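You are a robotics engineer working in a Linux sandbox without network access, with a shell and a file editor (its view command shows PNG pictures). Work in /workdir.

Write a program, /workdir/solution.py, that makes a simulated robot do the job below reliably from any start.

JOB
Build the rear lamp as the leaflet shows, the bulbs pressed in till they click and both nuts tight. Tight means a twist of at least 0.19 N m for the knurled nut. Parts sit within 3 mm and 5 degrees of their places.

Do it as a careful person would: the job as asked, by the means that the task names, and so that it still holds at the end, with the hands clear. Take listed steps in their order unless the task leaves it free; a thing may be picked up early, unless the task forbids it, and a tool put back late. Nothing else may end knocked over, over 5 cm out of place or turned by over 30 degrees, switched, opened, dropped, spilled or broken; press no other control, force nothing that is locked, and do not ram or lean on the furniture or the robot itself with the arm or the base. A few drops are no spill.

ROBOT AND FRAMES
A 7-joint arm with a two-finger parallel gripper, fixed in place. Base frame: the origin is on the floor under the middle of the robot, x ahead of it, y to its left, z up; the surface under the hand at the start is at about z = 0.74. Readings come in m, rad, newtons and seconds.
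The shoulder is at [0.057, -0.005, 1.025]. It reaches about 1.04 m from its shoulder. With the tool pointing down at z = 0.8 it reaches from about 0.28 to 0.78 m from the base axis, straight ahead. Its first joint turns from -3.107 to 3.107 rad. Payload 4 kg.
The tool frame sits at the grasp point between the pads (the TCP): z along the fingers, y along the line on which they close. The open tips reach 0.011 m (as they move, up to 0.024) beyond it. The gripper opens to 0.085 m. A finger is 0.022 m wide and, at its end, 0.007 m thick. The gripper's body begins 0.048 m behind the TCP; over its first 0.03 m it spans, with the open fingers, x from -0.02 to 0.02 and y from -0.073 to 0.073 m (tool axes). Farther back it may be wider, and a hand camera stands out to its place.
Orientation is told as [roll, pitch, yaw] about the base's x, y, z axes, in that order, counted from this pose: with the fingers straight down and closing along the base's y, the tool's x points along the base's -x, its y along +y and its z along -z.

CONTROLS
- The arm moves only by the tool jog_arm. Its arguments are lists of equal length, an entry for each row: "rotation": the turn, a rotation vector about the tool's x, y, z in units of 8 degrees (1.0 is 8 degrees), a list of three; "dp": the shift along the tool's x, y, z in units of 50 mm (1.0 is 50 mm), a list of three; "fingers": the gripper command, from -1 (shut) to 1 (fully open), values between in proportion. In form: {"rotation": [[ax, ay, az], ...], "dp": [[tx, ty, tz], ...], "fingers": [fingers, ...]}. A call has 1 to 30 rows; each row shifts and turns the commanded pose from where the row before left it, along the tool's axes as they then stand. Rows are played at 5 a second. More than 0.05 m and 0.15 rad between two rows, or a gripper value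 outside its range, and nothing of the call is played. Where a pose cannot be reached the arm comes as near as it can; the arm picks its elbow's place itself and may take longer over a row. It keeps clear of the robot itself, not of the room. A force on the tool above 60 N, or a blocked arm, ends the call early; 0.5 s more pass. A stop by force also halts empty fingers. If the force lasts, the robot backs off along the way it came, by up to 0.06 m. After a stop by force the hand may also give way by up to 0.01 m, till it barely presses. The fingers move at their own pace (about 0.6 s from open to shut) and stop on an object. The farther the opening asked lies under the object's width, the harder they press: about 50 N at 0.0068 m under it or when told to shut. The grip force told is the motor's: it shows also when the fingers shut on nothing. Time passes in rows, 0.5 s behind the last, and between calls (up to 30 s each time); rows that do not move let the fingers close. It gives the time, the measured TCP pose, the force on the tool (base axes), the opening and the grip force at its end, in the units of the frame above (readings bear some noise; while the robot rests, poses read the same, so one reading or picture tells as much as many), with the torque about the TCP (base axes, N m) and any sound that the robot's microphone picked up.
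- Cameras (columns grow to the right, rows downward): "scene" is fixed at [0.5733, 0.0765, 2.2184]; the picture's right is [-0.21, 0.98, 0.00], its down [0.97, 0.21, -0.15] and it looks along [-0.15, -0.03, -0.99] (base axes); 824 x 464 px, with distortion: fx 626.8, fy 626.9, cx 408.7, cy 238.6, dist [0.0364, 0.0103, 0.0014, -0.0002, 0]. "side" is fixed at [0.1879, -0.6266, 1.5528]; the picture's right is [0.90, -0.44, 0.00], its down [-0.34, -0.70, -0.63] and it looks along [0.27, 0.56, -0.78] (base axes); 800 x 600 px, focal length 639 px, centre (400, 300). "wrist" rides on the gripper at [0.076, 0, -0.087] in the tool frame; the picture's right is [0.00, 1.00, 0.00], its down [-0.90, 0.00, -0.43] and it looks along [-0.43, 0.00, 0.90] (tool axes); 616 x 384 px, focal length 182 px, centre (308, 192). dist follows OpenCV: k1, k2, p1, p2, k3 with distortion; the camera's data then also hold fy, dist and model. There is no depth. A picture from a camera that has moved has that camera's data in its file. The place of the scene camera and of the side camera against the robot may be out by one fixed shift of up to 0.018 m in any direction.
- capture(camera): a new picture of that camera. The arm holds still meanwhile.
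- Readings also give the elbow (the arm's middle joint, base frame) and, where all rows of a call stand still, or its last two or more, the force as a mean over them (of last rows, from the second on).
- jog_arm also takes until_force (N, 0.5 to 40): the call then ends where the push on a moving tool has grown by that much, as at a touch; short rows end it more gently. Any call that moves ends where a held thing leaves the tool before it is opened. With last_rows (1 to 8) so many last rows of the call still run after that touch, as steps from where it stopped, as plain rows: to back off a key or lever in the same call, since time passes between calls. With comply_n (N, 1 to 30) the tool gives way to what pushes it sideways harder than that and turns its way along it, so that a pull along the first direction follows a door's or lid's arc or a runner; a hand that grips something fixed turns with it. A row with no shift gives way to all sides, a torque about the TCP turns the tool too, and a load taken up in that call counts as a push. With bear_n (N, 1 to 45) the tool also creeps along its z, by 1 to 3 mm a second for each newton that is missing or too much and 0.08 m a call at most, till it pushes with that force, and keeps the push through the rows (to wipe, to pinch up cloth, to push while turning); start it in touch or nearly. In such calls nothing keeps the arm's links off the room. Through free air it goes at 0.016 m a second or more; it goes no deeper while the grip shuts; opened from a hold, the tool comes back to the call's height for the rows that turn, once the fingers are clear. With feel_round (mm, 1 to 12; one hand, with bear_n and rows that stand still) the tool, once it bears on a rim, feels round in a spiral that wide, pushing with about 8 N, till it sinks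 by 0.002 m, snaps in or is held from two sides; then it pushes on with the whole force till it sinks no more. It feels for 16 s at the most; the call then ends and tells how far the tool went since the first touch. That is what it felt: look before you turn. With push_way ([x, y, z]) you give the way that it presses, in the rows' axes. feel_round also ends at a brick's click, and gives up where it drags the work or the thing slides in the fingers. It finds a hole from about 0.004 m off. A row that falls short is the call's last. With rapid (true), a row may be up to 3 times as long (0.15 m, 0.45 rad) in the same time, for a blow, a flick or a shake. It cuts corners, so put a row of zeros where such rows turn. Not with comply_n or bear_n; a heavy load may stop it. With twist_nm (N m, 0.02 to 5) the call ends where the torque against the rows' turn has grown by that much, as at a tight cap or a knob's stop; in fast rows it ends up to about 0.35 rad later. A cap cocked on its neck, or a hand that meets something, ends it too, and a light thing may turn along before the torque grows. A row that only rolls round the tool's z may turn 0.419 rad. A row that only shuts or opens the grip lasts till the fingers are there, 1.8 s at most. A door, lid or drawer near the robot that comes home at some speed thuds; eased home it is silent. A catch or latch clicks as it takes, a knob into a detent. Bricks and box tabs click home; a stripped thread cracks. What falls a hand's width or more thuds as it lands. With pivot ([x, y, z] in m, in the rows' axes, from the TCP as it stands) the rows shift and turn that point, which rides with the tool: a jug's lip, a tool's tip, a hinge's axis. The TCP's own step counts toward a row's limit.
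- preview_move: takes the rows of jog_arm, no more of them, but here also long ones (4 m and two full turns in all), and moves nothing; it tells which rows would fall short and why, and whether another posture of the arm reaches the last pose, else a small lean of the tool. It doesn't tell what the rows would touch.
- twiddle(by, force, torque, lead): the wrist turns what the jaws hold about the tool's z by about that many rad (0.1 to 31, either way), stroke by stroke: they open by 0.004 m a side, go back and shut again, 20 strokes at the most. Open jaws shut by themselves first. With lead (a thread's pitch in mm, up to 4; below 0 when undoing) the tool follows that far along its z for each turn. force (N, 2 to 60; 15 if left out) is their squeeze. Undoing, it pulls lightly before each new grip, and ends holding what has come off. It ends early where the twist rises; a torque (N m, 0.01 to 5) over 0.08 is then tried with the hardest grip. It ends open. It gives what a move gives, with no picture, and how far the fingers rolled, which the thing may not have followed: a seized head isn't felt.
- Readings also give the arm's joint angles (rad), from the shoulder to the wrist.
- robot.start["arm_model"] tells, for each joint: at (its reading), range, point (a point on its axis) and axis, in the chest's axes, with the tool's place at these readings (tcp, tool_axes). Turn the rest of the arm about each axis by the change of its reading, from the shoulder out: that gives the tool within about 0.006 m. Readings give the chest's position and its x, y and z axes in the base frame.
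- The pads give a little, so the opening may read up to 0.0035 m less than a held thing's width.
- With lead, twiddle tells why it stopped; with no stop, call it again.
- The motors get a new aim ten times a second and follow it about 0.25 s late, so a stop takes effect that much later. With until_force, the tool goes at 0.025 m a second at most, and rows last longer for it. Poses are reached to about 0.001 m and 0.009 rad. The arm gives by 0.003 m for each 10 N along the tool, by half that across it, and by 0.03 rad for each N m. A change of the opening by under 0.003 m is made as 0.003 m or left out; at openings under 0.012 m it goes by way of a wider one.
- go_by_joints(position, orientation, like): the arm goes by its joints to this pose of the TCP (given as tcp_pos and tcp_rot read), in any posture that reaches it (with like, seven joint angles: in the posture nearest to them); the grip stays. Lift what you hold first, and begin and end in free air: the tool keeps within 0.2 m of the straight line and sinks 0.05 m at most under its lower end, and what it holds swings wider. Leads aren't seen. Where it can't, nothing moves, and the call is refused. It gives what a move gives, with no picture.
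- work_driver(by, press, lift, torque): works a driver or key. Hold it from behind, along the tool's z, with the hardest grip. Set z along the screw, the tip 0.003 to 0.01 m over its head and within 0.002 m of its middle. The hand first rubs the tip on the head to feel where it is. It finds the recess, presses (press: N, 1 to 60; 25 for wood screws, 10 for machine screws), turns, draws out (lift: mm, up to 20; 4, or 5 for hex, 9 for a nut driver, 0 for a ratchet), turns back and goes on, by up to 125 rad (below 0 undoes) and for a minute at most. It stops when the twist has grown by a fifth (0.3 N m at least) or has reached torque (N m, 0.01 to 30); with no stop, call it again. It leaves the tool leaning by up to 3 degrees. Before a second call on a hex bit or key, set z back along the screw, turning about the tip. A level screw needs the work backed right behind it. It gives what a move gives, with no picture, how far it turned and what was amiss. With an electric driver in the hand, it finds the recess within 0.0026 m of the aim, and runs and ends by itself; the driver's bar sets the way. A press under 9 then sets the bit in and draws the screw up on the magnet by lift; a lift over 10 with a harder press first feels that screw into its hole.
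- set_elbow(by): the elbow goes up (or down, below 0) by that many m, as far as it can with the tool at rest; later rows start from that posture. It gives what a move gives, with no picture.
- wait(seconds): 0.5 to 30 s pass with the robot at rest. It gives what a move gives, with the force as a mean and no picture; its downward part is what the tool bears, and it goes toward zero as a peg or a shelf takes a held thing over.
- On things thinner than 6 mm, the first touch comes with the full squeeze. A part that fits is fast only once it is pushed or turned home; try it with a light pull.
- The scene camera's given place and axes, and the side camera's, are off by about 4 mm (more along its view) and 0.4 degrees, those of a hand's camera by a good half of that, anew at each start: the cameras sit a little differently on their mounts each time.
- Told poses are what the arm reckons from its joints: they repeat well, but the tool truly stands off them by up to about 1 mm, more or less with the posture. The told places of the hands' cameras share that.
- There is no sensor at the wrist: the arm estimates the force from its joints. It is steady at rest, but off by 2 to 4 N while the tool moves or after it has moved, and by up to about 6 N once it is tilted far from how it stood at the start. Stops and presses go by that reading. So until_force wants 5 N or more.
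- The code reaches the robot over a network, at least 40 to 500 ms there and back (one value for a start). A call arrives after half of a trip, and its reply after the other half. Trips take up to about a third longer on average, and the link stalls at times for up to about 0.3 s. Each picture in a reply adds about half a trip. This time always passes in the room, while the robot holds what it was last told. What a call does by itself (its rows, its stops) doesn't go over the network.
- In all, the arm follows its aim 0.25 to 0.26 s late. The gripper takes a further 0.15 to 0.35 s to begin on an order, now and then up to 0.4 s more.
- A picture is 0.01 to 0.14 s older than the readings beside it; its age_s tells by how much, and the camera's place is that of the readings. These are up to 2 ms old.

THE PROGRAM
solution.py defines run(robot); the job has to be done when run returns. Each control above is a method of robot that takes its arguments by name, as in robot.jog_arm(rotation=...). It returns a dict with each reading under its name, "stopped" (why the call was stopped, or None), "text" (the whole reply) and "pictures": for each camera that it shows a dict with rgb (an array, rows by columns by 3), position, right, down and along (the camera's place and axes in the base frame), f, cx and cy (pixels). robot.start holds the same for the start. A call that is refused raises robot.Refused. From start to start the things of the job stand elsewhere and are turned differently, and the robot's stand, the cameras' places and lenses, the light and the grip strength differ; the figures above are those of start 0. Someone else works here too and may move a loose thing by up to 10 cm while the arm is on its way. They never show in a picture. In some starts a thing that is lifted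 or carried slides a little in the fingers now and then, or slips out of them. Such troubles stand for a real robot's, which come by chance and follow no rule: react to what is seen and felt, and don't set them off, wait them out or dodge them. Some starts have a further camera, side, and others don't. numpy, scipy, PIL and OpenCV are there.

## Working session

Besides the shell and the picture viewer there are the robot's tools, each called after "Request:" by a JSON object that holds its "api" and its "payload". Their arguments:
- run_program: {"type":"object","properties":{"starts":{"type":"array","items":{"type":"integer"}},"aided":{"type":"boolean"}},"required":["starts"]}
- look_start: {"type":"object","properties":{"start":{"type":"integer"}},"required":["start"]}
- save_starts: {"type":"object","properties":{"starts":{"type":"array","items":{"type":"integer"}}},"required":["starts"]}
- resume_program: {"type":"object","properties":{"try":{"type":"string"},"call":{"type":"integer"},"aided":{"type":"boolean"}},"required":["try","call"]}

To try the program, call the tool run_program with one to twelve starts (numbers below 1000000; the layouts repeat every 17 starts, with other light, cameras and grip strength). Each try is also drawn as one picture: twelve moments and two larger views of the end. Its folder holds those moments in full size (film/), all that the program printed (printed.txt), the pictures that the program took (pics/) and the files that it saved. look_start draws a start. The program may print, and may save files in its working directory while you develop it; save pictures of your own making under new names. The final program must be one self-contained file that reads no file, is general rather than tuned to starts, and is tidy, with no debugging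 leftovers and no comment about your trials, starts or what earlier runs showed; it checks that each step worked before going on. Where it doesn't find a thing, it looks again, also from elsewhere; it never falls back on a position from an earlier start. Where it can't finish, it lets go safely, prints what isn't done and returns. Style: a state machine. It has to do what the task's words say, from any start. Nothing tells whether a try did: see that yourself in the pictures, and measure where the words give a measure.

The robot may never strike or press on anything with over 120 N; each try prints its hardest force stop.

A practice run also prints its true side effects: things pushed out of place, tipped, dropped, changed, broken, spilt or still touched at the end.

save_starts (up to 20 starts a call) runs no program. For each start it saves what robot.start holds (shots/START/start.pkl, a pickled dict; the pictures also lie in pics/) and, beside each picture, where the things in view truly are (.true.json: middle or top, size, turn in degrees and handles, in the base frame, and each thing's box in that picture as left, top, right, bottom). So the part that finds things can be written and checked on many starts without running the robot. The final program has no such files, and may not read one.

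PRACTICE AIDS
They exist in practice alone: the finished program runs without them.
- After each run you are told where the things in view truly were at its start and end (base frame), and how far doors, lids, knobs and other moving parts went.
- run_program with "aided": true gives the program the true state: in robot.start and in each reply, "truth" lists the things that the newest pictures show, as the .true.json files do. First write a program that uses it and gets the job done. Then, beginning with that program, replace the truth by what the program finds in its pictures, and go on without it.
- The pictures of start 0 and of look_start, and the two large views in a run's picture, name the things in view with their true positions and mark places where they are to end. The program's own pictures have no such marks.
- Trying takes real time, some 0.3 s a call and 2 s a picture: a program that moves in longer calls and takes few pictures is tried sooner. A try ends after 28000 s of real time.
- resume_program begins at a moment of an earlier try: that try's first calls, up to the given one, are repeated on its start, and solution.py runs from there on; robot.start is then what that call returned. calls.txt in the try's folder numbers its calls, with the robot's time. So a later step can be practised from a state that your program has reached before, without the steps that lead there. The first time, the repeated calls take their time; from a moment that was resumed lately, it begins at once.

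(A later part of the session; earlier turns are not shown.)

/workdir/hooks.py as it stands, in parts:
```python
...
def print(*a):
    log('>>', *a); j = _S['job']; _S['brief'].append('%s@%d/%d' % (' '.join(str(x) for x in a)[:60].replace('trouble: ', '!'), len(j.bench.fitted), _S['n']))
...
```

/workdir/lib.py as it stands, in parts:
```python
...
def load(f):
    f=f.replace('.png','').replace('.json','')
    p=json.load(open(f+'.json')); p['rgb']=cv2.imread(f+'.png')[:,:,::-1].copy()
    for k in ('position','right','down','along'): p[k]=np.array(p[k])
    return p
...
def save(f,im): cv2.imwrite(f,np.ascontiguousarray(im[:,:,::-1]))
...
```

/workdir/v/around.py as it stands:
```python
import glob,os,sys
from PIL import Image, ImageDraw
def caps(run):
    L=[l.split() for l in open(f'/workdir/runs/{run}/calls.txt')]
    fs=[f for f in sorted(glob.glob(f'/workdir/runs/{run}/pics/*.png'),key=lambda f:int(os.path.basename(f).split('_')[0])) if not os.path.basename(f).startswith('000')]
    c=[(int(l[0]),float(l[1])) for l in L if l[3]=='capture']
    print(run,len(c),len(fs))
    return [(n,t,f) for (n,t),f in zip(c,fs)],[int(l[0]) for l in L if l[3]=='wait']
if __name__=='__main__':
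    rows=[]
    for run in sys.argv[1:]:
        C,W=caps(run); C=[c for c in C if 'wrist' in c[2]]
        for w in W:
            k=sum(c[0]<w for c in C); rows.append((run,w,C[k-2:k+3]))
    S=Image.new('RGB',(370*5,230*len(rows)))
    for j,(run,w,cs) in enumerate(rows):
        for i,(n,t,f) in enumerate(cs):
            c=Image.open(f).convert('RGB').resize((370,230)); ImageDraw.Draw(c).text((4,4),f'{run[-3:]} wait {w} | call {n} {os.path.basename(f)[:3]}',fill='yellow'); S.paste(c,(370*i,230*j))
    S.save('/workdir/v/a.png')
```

View /workdir/v/a.png

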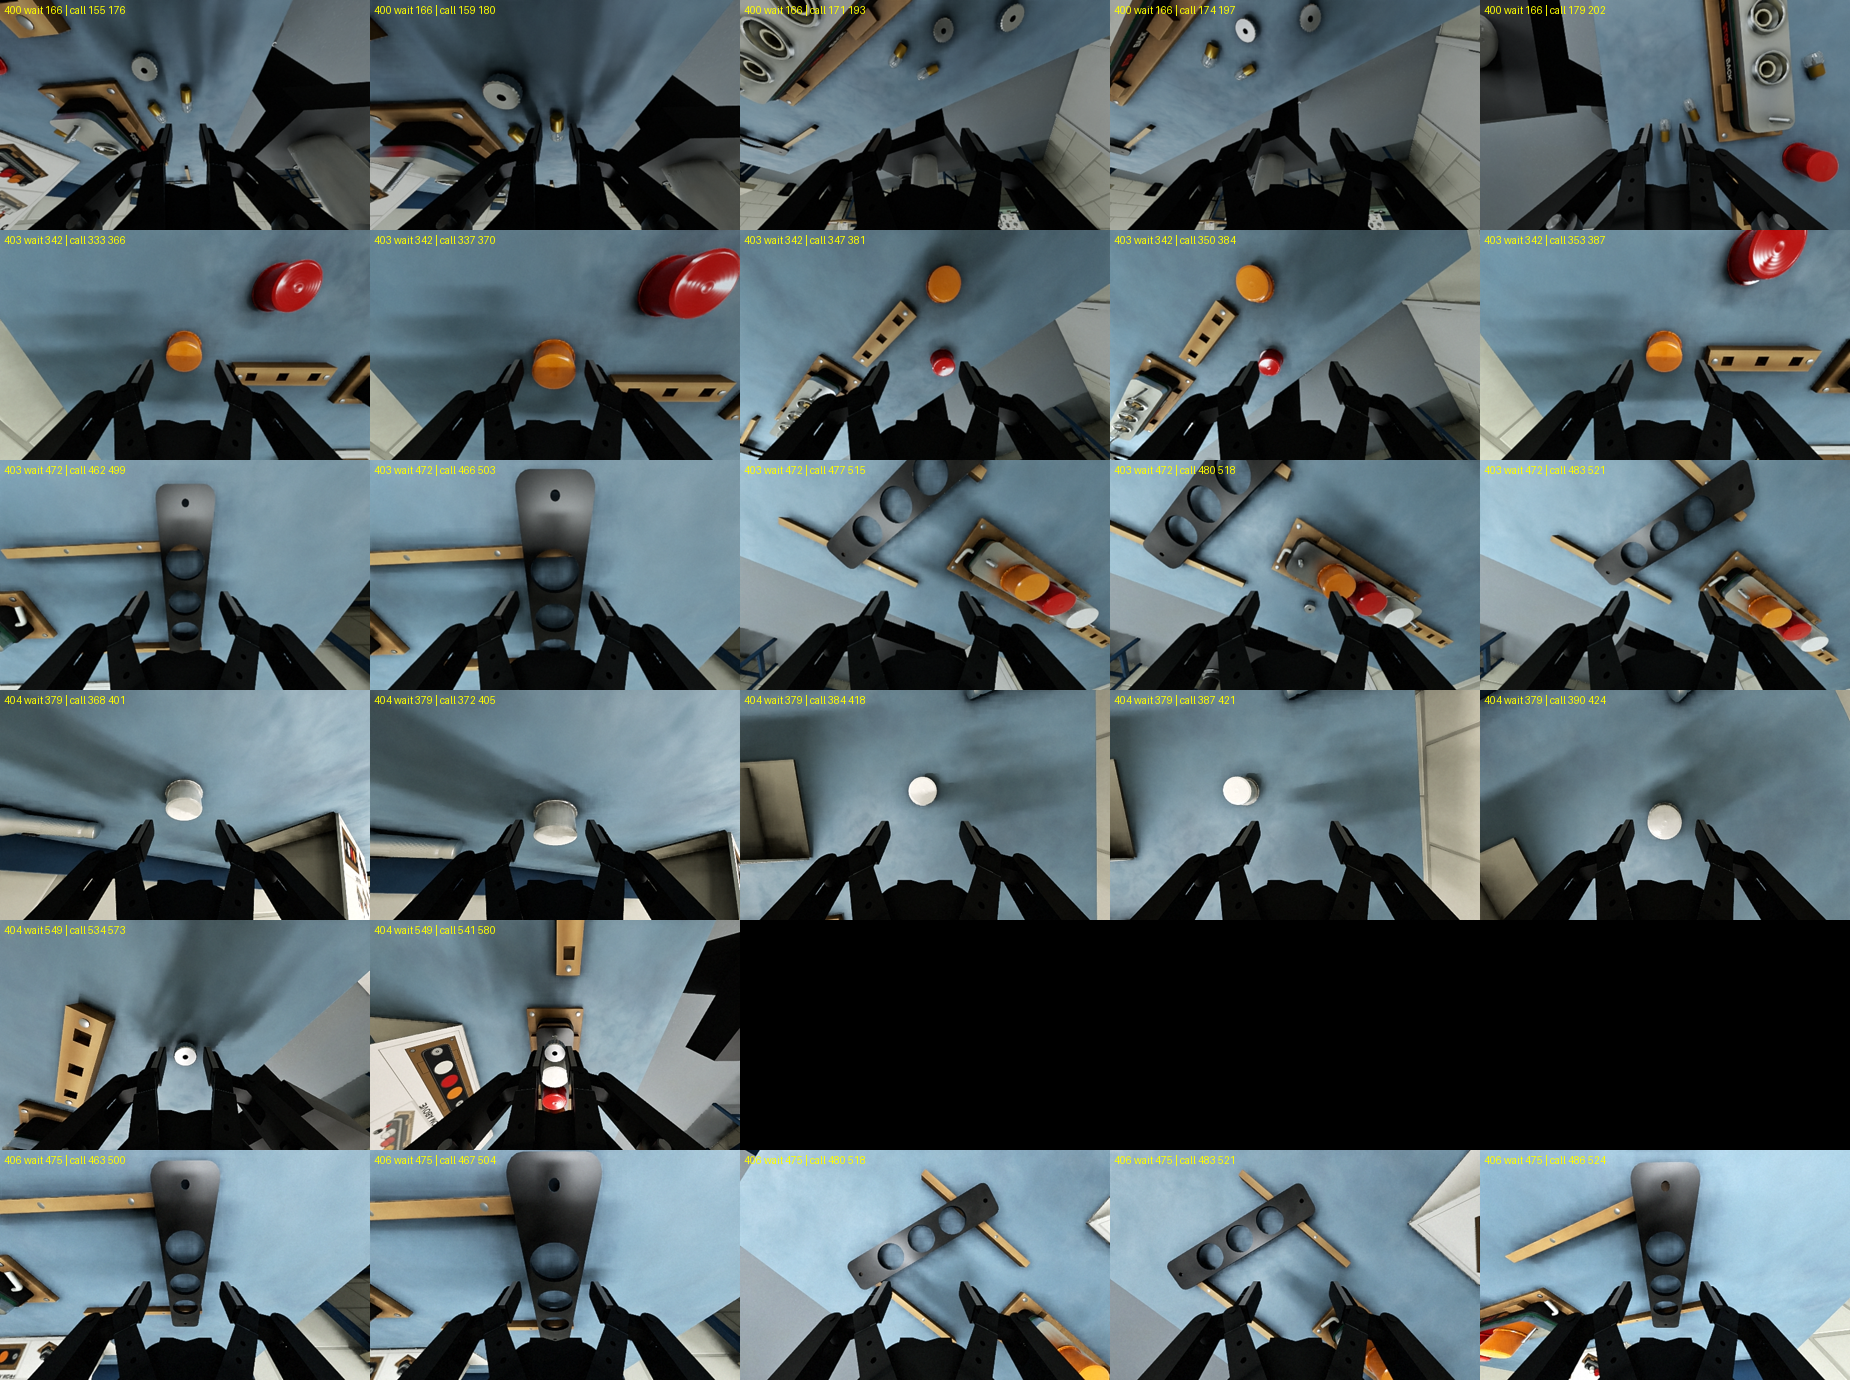

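```bash
cd /workdir && head -24 runs/062_start411/calls.txt | tr '\n' ';'; echo; grep -n go_by runs/062_start411/calls.txt; echo; sed -n '176,192p;238,256p;278,298p' runs/062_start404/calls.txt | awk '{printf "%s:%.1f:%s ", $1, $2-p, substr($4,1,3); p=$2}'; cmp solution.py v/final_062.py && echo same
```

```text
1 1.0 s jog_arm;2 1.8 s jog_arm;3 2.7 s jog_arm;4 4.0 s jog_arm;5 4.8 s jog_arm;6 5.8 s jog_arm;7 11.4 s go_by_joints;8 12.4 s jog_arm;9 12.5 s capture;10 12.6 s capture;11 12.7 s capture;12 15.8 s go_by_joints;13 18.6 s go_by_joints;14 19.6 s jog_arm;15 19.7 s capture;16 19.8 s capture;17 19.9 s capture;18 55.2 s jog_arm;19 56.2 s jog_arm;20 56.3 s capture;21 58.5 s jog_arm;22 59.5 s jog_arm;23 59.5 s capture;24 61.3 s jog_arm;
7:7 11.4 s go_by_joints
12:12 15.8 s go_by_joints
13:13 18.6 s go_by_joints

176:340.0:jog 177:1.1:jog 178:0.2:cap 179:2.2:jog 180:1.1:jog 181:0.2:cap 182:0.5:cap 183:0.3:cap 184:4.0:jog 185:0.9:jog 186:1.1:jog 187:0.2:cap 188:1.0:jog 189:2.7:jog 190:1.1:jog 191:0.2:cap 192:1.2:jog 238:84.8:jog 239:1.1:jog 240:1.1:jog 241:1.3:jog 242:1.5:jog 243:0.1:cap 244:0.3:cap 245:4.3:jog 246:1.0:jog 247:0.2:cap 248:2.2:jog 249:1.1:jog 250:0.2:cap 251:6.2:jog 252:1.1:jog 253:0.2:cap 254:1.1:jog 255:2.5:jog 256:1.1:jog 278:39.9:jog 279:1.1:jog 280:1.0:jog 281:1.1:jog 282:1.1:jog 283:1.1:jog 284:1.1:jog 285:1.3:jog 286:1.3:jog 287:1.7:jog 288:0.1:cap 289:0.4:cap 290:4.6:jog 291:0.9:jog 292:1.1:jog 293:0.2:cap 294:2.1:jog 295:1.1:jog 296:0.2:cap 297:6.9:jog 298:1.1:jog same
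```

Request:
{"api": "run_program", "payload": {"starts": [412,413,414,415,416,417,418,419,420,421,422,423], "aided": false}}

```text
start 412: the program ran to its end; ended at 1498 s after 639 calls; force stops 0; side effects: none; picture: runs/063_start412/film.png
truly, at the start (base frame, m): lamp gasket middle [0.243, 0.484, 0.756], turned 52.0 degrees; lamp reflector middle [0.035, 0.672, 0.748], turned 44.0 degrees; amber lens middle [0.621, -0.02, 0.756], turned -141.0 degrees; red lens middle [0.845, 0.223, 0.756], turned 174.0 degrees; white lens middle [0.384, 0.138, 0.756], turned -79.0 degrees; lamp bezel middle [0.164, 0.552, 0.757], turned 42.0 degrees; lamp bulb middle [0.733, 0.17, 0.749], turned 155.0 degrees; lamp bulb middle [0.605, 0.279, 0.749], turned 147.0 degrees; lamp bulb middle [0.579, 0.452, 0.749], turned 111.0 degrees; knurled nut middle [0.291, 0.326, 0.748], turned 143.0 degrees; knurled nut middle [0.494, -0.027, 0.748], turned -165.0 degrees
truly, at the end (base frame, m): lamp gasket middle [0.416, 0.346, 0.774], turned -45.0 degrees; lamp reflector middle [0.417, 0.348, 0.784], turned -45.0 degrees; amber lens middle [0.373, 0.392, 0.802], turned -17.0 degrees; red lens middle [0.417, 0.348, 0.802], turned 100.0 degrees; white lens middle [0.461, 0.304, 0.802], turned -124.0 degrees; lamp bezel middle [0.417, 0.348, 0.792], turned -45.0 degrees; knurled nut middle [0.505, 0.258, 0.803], turned 78.0 degrees; knurled nut middle [0.329, 0.435, 0.803], turned -59.0 degrees
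trouble: the part left the fingers
trouble: the part left the fingers
the lamp is built

start 413: the program ran to its end; ended at 1597 s after 731 calls; force stops 0; side effects: none; picture: runs/063_start413/film.png
truly, at the start (base frame, m): lamp gasket middle [0.234, 0.634, 0.756], turned 42.0 degrees; lamp reflector middle [0.184, 0.707, 0.762], turned 45.0 degrees; amber lens middle [0.435, 0.26, 0.756], turned -30.0 degrees; red lens middle [0.823, 0.328, 0.756], turned -78.0 degrees; white lens middle [0.441, 0.604, 0.756], turned -10.0 degrees; lamp bezel middle [0.105, 0.808, 0.756], turned 50.0 degrees; lamp bulb middle [0.497, 0.293, 0.749], turned 8.0 degrees; lamp bulb middle [0.631, 0.449, 0.749], turned -133.0 degrees; lamp bulb middle [0.581, 0.188, 0.749], turned -15.0 degrees; knurled nut middle [0.535, 0.525, 0.748], turned -27.0 degrees; knurled nut middle [0.685, 0.284, 0.748], turned -33.0 degrees
truly, at the end (base frame, m): lamp gasket middle [0.417, 0.488, 0.774], turned 135.0 degrees; lamp reflector middle [0.416, 0.488, 0.784], turned 135.0 degrees; amber lens middle [0.373, 0.533, 0.802], turned 134.0 degrees; red lens middle [0.416, 0.489, 0.802], turned 32.0 degrees; white lens middle [0.46, 0.445, 0.802], turned 98.0 degrees; lamp bezel middle [0.417, 0.489, 0.792], turned 135.0 degrees; knurled nut middle [0.506, 0.4, 0.803], turned -115.0 degrees; knurled nut middle [0.329, 0.576, 0.804], turned 28.0 degrees
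the lamp is built

start 414: the program ran to its end; ended at 1783 s after 698 calls; force stops 0; side effects: none; picture: runs/063_start414/film.png
truly, at the start (base frame, m): lamp gasket middle [0.294, 0.543, 0.756], turned 46.0 degrees; lamp reflector middle [0.219, 0.601, 0.762], turned 45.0 degrees; amber lens middle [0.622, 0.4, 0.756], turned 106.0 degrees; red lens middle [0.821, 0.366, 0.756], turned 4.0 degrees; white lens middle [0.52, 0.473, 0.756], turned 8.0 degrees; lamp bezel middle [0.178, 0.704, 0.755], turned 47.0 degrees; lamp bulb middle [0.67, 0.197, 0.749], turned -107.0 degrees; lamp bulb middle [0.617, 0.03, 0.749], turned -139.0 degrees; lamp bulb middle [0.327, 0.252, 0.749], turned 113.0 degrees; knurled nut middle [0.304, 0.348, 0.748], turned -96.0 degrees; knurled nut middle [0.578, 0.099, 0.748], turned 87.0 degrees
truly, at the end (base frame, m): lamp gasket middle [0.451, 0.382, 0.774], turned -45.0 degrees; lamp reflector middle [0.452, 0.381, 0.784], turned 135.0 degrees; amber lens middle [0.409, 0.425, 0.802], turned 60.0 degrees; red lens middle [0.453, 0.382, 0.802], turned -73.0 degrees; white lens middle [0.497, 0.338, 0.802], turned -36.0 degrees; lamp bezel middle [0.453, 0.383, 0.792], turned -45.0 degrees; knurled nut middle [0.541, 0.294, 0.803], turned -53.0 degrees; knurled nut middle [0.364, 0.47, 0.803], turned 12.0 degrees
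the lamp is built

start 415: the program ran to its end; ended at 1473 s after 641 calls; force stops 0; side effects: none; picture: runs/063_start415/film.png
truly, at the start (base frame, m): lamp gasket middle [0.199, 0.599, 0.756], turned 46.0 degrees; lamp reflector middle [0.148, 0.672, 0.762], turned 45.0 degrees; amber lens middle [0.497, 0.505, 0.756], turned 78.0 degrees; red lens middle [0.493, 0.158, 0.756], turned -4.0 degrees; white lens middle [0.683, 0.289, 0.756], turned 79.0 degrees; lamp bezel middle [0.077, 0.723, 0.757], turned 47.0 degrees; lamp bulb middle [0.713, 0.153, 0.749], turned -100.0 degrees; lamp bulb middle [0.571, 0.124, 0.749], turned -19.0 degrees; lamp bulb middle [0.256, 0.342, 0.749], turned -37.0 degrees; knurled nut middle [0.541, 0.427, 0.748], turned 103.0 degrees; knurled nut middle [0.468, 0.251, 0.748], turned 81.0 degrees
truly, at the end (base frame, m): lamp gasket middle [0.381, 0.453, 0.774], turned -45.0 degrees; lamp reflector middle [0.382, 0.454, 0.784], turned 135.0 degrees; amber lens middle [0.338, 0.497, 0.802], turned 34.0 degrees; red lens middle [0.381, 0.454, 0.802], turned -111.0 degrees; white lens middle [0.426, 0.411, 0.802], turned -35.0 degrees; lamp bezel middle [0.382, 0.454, 0.792], turned 135.0 degrees; knurled nut middle [0.47, 0.364, 0.803], turned -14.0 degrees; knurled nut middle [0.293, 0.541, 0.803], turned 124.0 degrees
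trouble: the part left the fingers
the lamp is built

start 416: the program ran to its end; ended at 1481 s after 600 calls; force stops 0; side effects: none; picture: runs/063_start416/film.png
truly, at the start (base frame, m): lamp gasket middle [0.512, 0.571, 0.756], turned 2.0 degrees; lamp reflector middle [0.53, 0.67, 0.762], turned 0.0 degrees; amber lens middle [0.602, 0.016, 0.756], turned -5.0 degrees; red lens middle [0.672, 0.299, 0.756], turned -134.0 degrees; white lens middle [0.446, 0.157, 0.756], turned 82.0 degrees; lamp bezel middle [0.52, 0.801, 0.755], turned 1.0 degrees; lamp bulb middle [0.762, -0.073, 0.749], turned 29.0 degrees; lamp bulb middle [0.617, -0.167, 0.749], turned 94.0 degrees; lamp bulb middle [0.446, 0.325, 0.749], turned -15.0 degrees; knurled nut middle [0.399, 0.424, 0.748], turned 30.0 degrees; knurled nut middle [0.66, 0.069, 0.748], turned -87.0 degrees
truly, at the end (base frame, m): lamp gasket middle [0.54, 0.35, 0.774], turned 90.0 degrees; lamp reflector middle [0.541, 0.349, 0.784], turned 90.0 degrees; amber lens middle [0.541, 0.412, 0.802], turned -158.0 degrees; red lens middle [0.54, 0.349, 0.802], turned 75.0 degrees; white lens middle [0.541, 0.287, 0.802], turned 168.0 degrees; lamp bezel middle [0.541, 0.349, 0.792], turned 90.0 degrees; knurled nut middle [0.54, 0.475, 0.803], turned 83.0 degrees; knurled nut middle [0.54, 0.225, 0.803], turned -92.0 degrees
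trouble: the bezel is no longer where it was
the lamp is built

start 417: the program ran to its end; ended at 1976 s after 774 calls; force stops 0; side effects: none; picture: runs/063_start417/film.png
truly, at the start (base frame, m): lamp gasket middle [0.565, 0.164, 0.755], turned -13.0 degrees; lamp reflector middle [0.48, 0.27, 0.762], turned 0.0 degrees; amber lens middle [0.556, -0.438, 0.756], turned 45.0 degrees; red lens middle [0.573, -0.256, 0.756], turned 145.0 degrees; white lens middle [0.406, -0.466, 0.756], turned 104.0 degrees; lamp bezel middle [0.498, 0.367, 0.757], turned 8.0 degrees; lamp bulb middle [0.353, -0.174, 0.749], turned -24.0 degrees; lamp bulb middle [0.6, -0.104, 0.749], turned -2.0 degrees; lamp bulb middle [0.4, -0.151, 0.749], turned -3.0 degrees; knurled nut middle [0.393, -0.226, 0.748], turned -42.0 degrees; knurled nut middle [0.36, -0.305, 0.748], turned 138.0 degrees
truly, at the end (base frame, m): lamp gasket middle [0.49, -0.05, 0.774], turned -90.0 degrees; lamp reflector middle [0.49, -0.05, 0.784], turned -90.0 degrees; amber lens middle [0.491, 0.012, 0.802], turned 136.0 degrees; red lens middle [0.491, -0.05, 0.802], turned 27.0 degrees; white lens middle [0.491, -0.112, 0.802], turned -167.0 degrees; lamp bezel middle [0.491, -0.051, 0.792], turned -90.0 degrees; knurled nut middle [0.49, 0.075, 0.803], turned 138.0 degrees; knurled nut middle [0.49, -0.175, 0.803], turned -131.0 degrees; leaflet middle [0.833, -0.139, 0.873], turned -85.0 degrees
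trouble: the nut is not in sight
the lamp is built

start 418: the program ran to its end; ended at 1631 s after 631 calls; force stops 0; side effects: none; picture: runs/063_start418/film.png
truly, at the start (base frame, m): lamp gasket middle [0.528, 0.566, 0.756], turned 8.0 degrees; lamp reflector middle [0.53, 0.67, 0.762], turned 0.0 degrees; amber lens middle [0.732, 0.091, 0.756], turned -68.0 degrees; red lens middle [0.5, -0.071, 0.756], turned 21.0 degrees; white lens middle [0.65, 0.168, 0.756], turned -82.0 degrees; lamp bezel middle [0.556, 0.782, 0.757], turned -5.0 degrees; lamp bulb middle [0.475, 0.225, 0.752], turned -166.0 degrees; lamp bulb middle [0.4, 0.057, 0.749], turned -5.0 degrees; lamp bulb middle [0.688, 0.368, 0.749], turned 166.0 degrees; knurled nut middle [0.44, 0.18, 0.748], turned -160.0 degrees; knurled nut middle [0.367, 0.266, 0.748], turned 3.0 degrees
truly, at the end (base frame, m): lamp gasket middle [0.54, 0.349, 0.774], turned 90.0 degrees; lamp reflector middle [0.54, 0.349, 0.784], turned 90.0 degrees; amber lens middle [0.54, 0.411, 0.802], turned 143.0 degrees; red lens middle [0.54, 0.349, 0.802], turned -97.0 degrees; white lens middle [0.54, 0.287, 0.802], turned 128.0 degrees; lamp bezel middle [0.541, 0.349, 0.792], turned 90.0 degrees; knurled nut middle [0.54, 0.225, 0.803], turned -95.0 degrees; knurled nut middle [0.54, 0.475, 0.803], turned -117.0 degrees
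the lamp is built

start 419: the program ran to its end; ended at 1564 s after 670 calls; force stops 1, the hardest at 60 N; side effects: none; picture: runs/063_start419/film.png
truly, at the start (base frame, m): lamp gasket middle [0.212, 0.527, 0.756], turned 46.0 degrees; lamp reflector middle [0.148, 0.601, 0.762], turned 45.0 degrees; amber lens middle [0.477, 0.442, 0.756], turned 96.0 degrees; red lens middle [0.503, 0.057, 0.756], turned -76.0 degrees; white lens middle [0.255, 0.317, 0.756], turned -56.0 degrees; lamp bezel middle [0.047, 0.663, 0.757], turned 56.0 degrees; lamp bulb middle [0.352, 0.191, 0.749], turned -101.0 degrees; lamp bulb middle [0.551, 0.356, 0.749], turned -29.0 degrees; lamp bulb middle [0.656, 0.291, 0.749], turned -144.0 degrees; knurled nut middle [0.418, 0.172, 0.748], turned 13.0 degrees; knurled nut middle [0.609, 0.042, 0.748], turned 122.0 degrees
truly, at the end (base frame, m): lamp gasket middle [0.382, 0.381, 0.774], turned 135.0 degrees; lamp reflector middle [0.381, 0.382, 0.784], turned 135.0 degrees; amber lens middle [0.338, 0.426, 0.802], turned 52.0 degrees; red lens middle [0.381, 0.382, 0.802], turned -60.0 degrees; white lens middle [0.425, 0.338, 0.802], turned -97.0 degrees; lamp bezel middle [0.382, 0.382, 0.792], turned 135.0 degrees; knurled nut middle [0.293, 0.47, 0.803], turned 71.0 degrees; knurled nut middle [0.47, 0.294, 0.803], turned -125.0 degrees
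the lamp is built

start 420: the program ran to its end; ended at 1608 s after 716 calls; force stops 0; side effects: none; picture: runs/063_start420/film.png
truly, at the start (base frame, m): lamp gasket middle [0.438, 0.214, 0.756], turned 2.0 degrees; lamp reflector middle [0.48, 0.32, 0.762], turned 0.0 degrees; amber lens middle [0.425, -0.446, 0.756], turned -46.0 degrees; red lens middle [0.345, -0.337, 0.756], turned 150.0 degrees; white lens middle [0.361, -0.028, 0.756], turned -77.0 degrees; lamp bezel middle [0.461, 0.417, 0.757], turned -3.0 degrees; lamp bulb middle [0.655, -0.245, 0.749], turned -133.0 degrees; lamp bulb middle [0.743, -0.329, 0.749], turned -35.0 degrees; lamp bulb middle [0.367, -0.189, 0.749], turned 43.0 degrees; knurled nut middle [0.393, 0.042, 0.748], turned -77.0 degrees; knurled nut middle [0.688, -0.404, 0.748], turned -162.0 degrees
truly, at the end (base frame, m): lamp gasket middle [0.489, 0.0, 0.774], turned -90.0 degrees; lamp reflector middle [0.489, 0.0, 0.784], turned 90.0 degrees; amber lens middle [0.49, 0.062, 0.802], turned 46.0 degrees; red lens middle [0.489, 0.0, 0.802], turned -149.0 degrees; white lens middle [0.489, -0.063, 0.802], turned -167.0 degrees; lamp bezel middle [0.49, -0.001, 0.792], turned -90.0 degrees; knurled nut middle [0.49, -0.125, 0.803], turned -95.0 degrees; knurled nut middle [0.49, 0.125, 0.803], turned -43.0 degrees
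trouble: the amber lens is no longer where it was
the lamp is built

start 421: the program ran to its end; ended at 1811 s after 806 calls; force stops 0; side effects: none; picture: runs/063_start421/film.png
truly, at the start (base frame, m): lamp gasket middle [0.539, 0.455, 0.756], turned 1.0 degrees; lamp reflector middle [0.53, 0.57, 0.762], turned 0.0 degrees; amber lens middle [0.636, -0.171, 0.756], turned -81.0 degrees; red lens middle [0.722, -0.053, 0.756], turned -42.0 degrees; white lens middle [0.819, -0.118, 0.756], turned -148.0 degrees; lamp bezel middle [0.509, 0.681, 0.757], turned 4.0 degrees; lamp bulb middle [0.408, -0.013, 0.749], turned -129.0 degrees; lamp bulb middle [0.435, 0.239, 0.749], turned 141.0 degrees; lamp bulb middle [0.423, 0.166, 0.749], turned 8.0 degrees; knurled nut middle [0.416, -0.123, 0.748], turned -158.0 degrees; knurled nut middle [0.435, 0.096, 0.748], turned -172.0 degrees
truly, at the end (base frame, m): lamp gasket middle [0.54, 0.251, 0.774], turned -90.0 degrees; lamp reflector middle [0.54, 0.251, 0.784], turned 90.0 degrees; amber lens middle [0.54, 0.313, 0.802], turned 158.0 degrees; red lens middle [0.54, 0.251, 0.802], turned -163.0 degrees; white lens middle [0.54, 0.189, 0.802], turned 91.0 degrees; lamp bezel middle [0.54, 0.251, 0.792], turned 90.0 degrees; knurled nut middle [0.54, 0.125, 0.803], turned 82.0 degrees; knurled nut middle [0.54, 0.375, 0.803], turned -21.0 degrees
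trouble: the bulb is no longer where it was
trouble: the part left the fingers
the lamp is built

start 422: the program ran to its end; ended at 1386 s after 583 calls; force stops 0; side effects: none; picture: runs/063_start422/film.png
truly, at the start (base frame, m): lamp gasket middle [0.498, 0.214, 0.756], turned -5.0 degrees; lamp reflector middle [0.48, 0.32, 0.762], turned 0.0 degrees; amber lens middle [0.655, -0.262, 0.756], turned 37.0 degrees; red lens middle [0.561, -0.427, 0.756], turned -95.0 degrees; white lens middle [0.622, 0.093, 0.756], turned 4.0 degrees; lamp bezel middle [0.492, 0.438, 0.757], turned 4.0 degrees; lamp bulb middle [0.374, -0.3, 0.749], turned 125.0 degrees; lamp bulb middle [0.329, -0.37, 0.749], turned 73.0 degrees; lamp bulb middle [0.708, -0.397, 0.749], turned 51.0 degrees; knurled nut middle [0.623, -0.075, 0.748], turned -5.0 degrees; knurled nut middle [0.352, -0.462, 0.748], turned -61.0 degrees
truly, at the end (base frame, m): lamp gasket middle [0.49, 0.0, 0.774], turned 90.0 degrees; lamp reflector middle [0.491, -0.001, 0.784], turned 90.0 degrees; amber lens middle [0.49, 0.061, 0.802], turned -81.0 degrees; red lens middle [0.49, -0.001, 0.802], turned 174.0 degrees; white lens middle [0.491, -0.063, 0.802], turned -146.0 degrees; lamp bezel middle [0.491, -0.001, 0.792], turned -90.0 degrees; knurled nut middle [0.49, -0.125, 0.803], turned 54.0 degrees; knurled nut middle [0.49, 0.125, 0.803], turned 148.0 degrees
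the lamp is built

start 423: the program ran to its end; ended at 1849 s after 617 calls; force stops 0; side effects: none; picture: runs/063_start423/film.png
truly, at the start (base frame, m): lamp gasket middle [0.202, 0.588, 0.756], turned 37.0 degrees; lamp reflector middle [0.148, 0.672, 0.762], turned 45.0 degrees; amber lens middle [0.471, 0.514, 0.756], turned -70.0 degrees; red lens middle [0.379, 0.284, 0.756], turned 131.0 degrees; white lens middle [0.791, 0.167, 0.756], turned 75.0 degrees; lamp bezel middle [0.09, 0.746, 0.757], turned 43.0 degrees; lamp bulb middle [0.59, 0.292, 0.749], turned -101.0 degrees; lamp bulb middle [0.542, 0.488, 0.749], turned 142.0 degrees; lamp bulb middle [0.707, 0.339, 0.749], turned 85.0 degrees; knurled nut middle [0.341, 0.387, 0.748], turned -169.0 degrees; knurled nut middle [0.438, 0.119, 0.748], turned -98.0 degrees
truly, at the end (base frame, m): lamp gasket middle [0.382, 0.452, 0.774], turned 135.0 degrees; lamp reflector middle [0.382, 0.452, 0.784], turned 135.0 degrees; amber lens middle [0.339, 0.496, 0.802], turned 65.0 degrees; red lens middle [0.382, 0.453, 0.802], turned 116.0 degrees; white lens middle [0.427, 0.408, 0.802], turned -149.0 degrees; lamp bezel middle [0.383, 0.453, 0.792], turned 135.0 degrees; knurled nut middle [0.47, 0.364, 0.803], turned 54.0 degrees; knurled nut middle [0.293, 0.541, 0.803], turned -70.0 degrees
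the lamp is built
```

```bash
cd /workdir && python - <<'EOF'
from PIL import Image, ImageDraw
ims=[]
for s in range(412,424):
    im=Image.open(f'/workdir/runs/063_start{s}/film.png').convert('RGB'); w,h=im.size
    c=im.crop((w//2,600,w,h)).resize((512,320)); ImageDraw.Draw(c).text((4,4),str(s),fill='yellow'); ims.append(c)
S=Image.new('RGB',(512*3,320*4))
for i,c in enumerate(ims): S.paste(c,(512*(i%3),320*(i//3)))
S.save('/workdir/v/ends.png')
EOF
python v/around.py 063_start412 063_start415 063_start421
python - <<'EOF'
# the first hand picture with the amber lens in the hand beside the lamp: shows the three bulbs
import glob,os,json,numpy as np
from PIL import Image, ImageDraw
tiles=[]
for d in sorted(glob.glob('/workdir/runs/06[23]_start*')):
    for f in sorted(glob.glob(d+'/pics/*_wrist.png')):
        j=json.load(open(f[:-4]+'.json')); a=np.asarray(Image.open(f).convert('RGB')).astype(int)
        r,g,b=a[190:260,280:336].transpose(2,0,1)
        amber=((r>1.35*g)&(g>1.6*b)&(r>90)&(g>0.33*r)).mean()
        if amber>0.5 and j['position'][2]>0.9:
            c=Image.open(f).convert('RGB').crop((168,40,448,330)); ImageDraw.Draw(c).text((4,4),d[-3:]+' '+os.path.basename(f)[:3],fill='yellow'); tiles.append(c); break
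    else: print('none',d)
S=Image.new('RGB',(280*6,290*4))
for i,c in enumerate(tiles): S.paste(c,(280*(i%6),290*(i//6)))
S.save('/workdir/v/bulbs.png')
EOF
```

```text
063_start412 122 122
063_start415 121 121
063_start421 163 163
```

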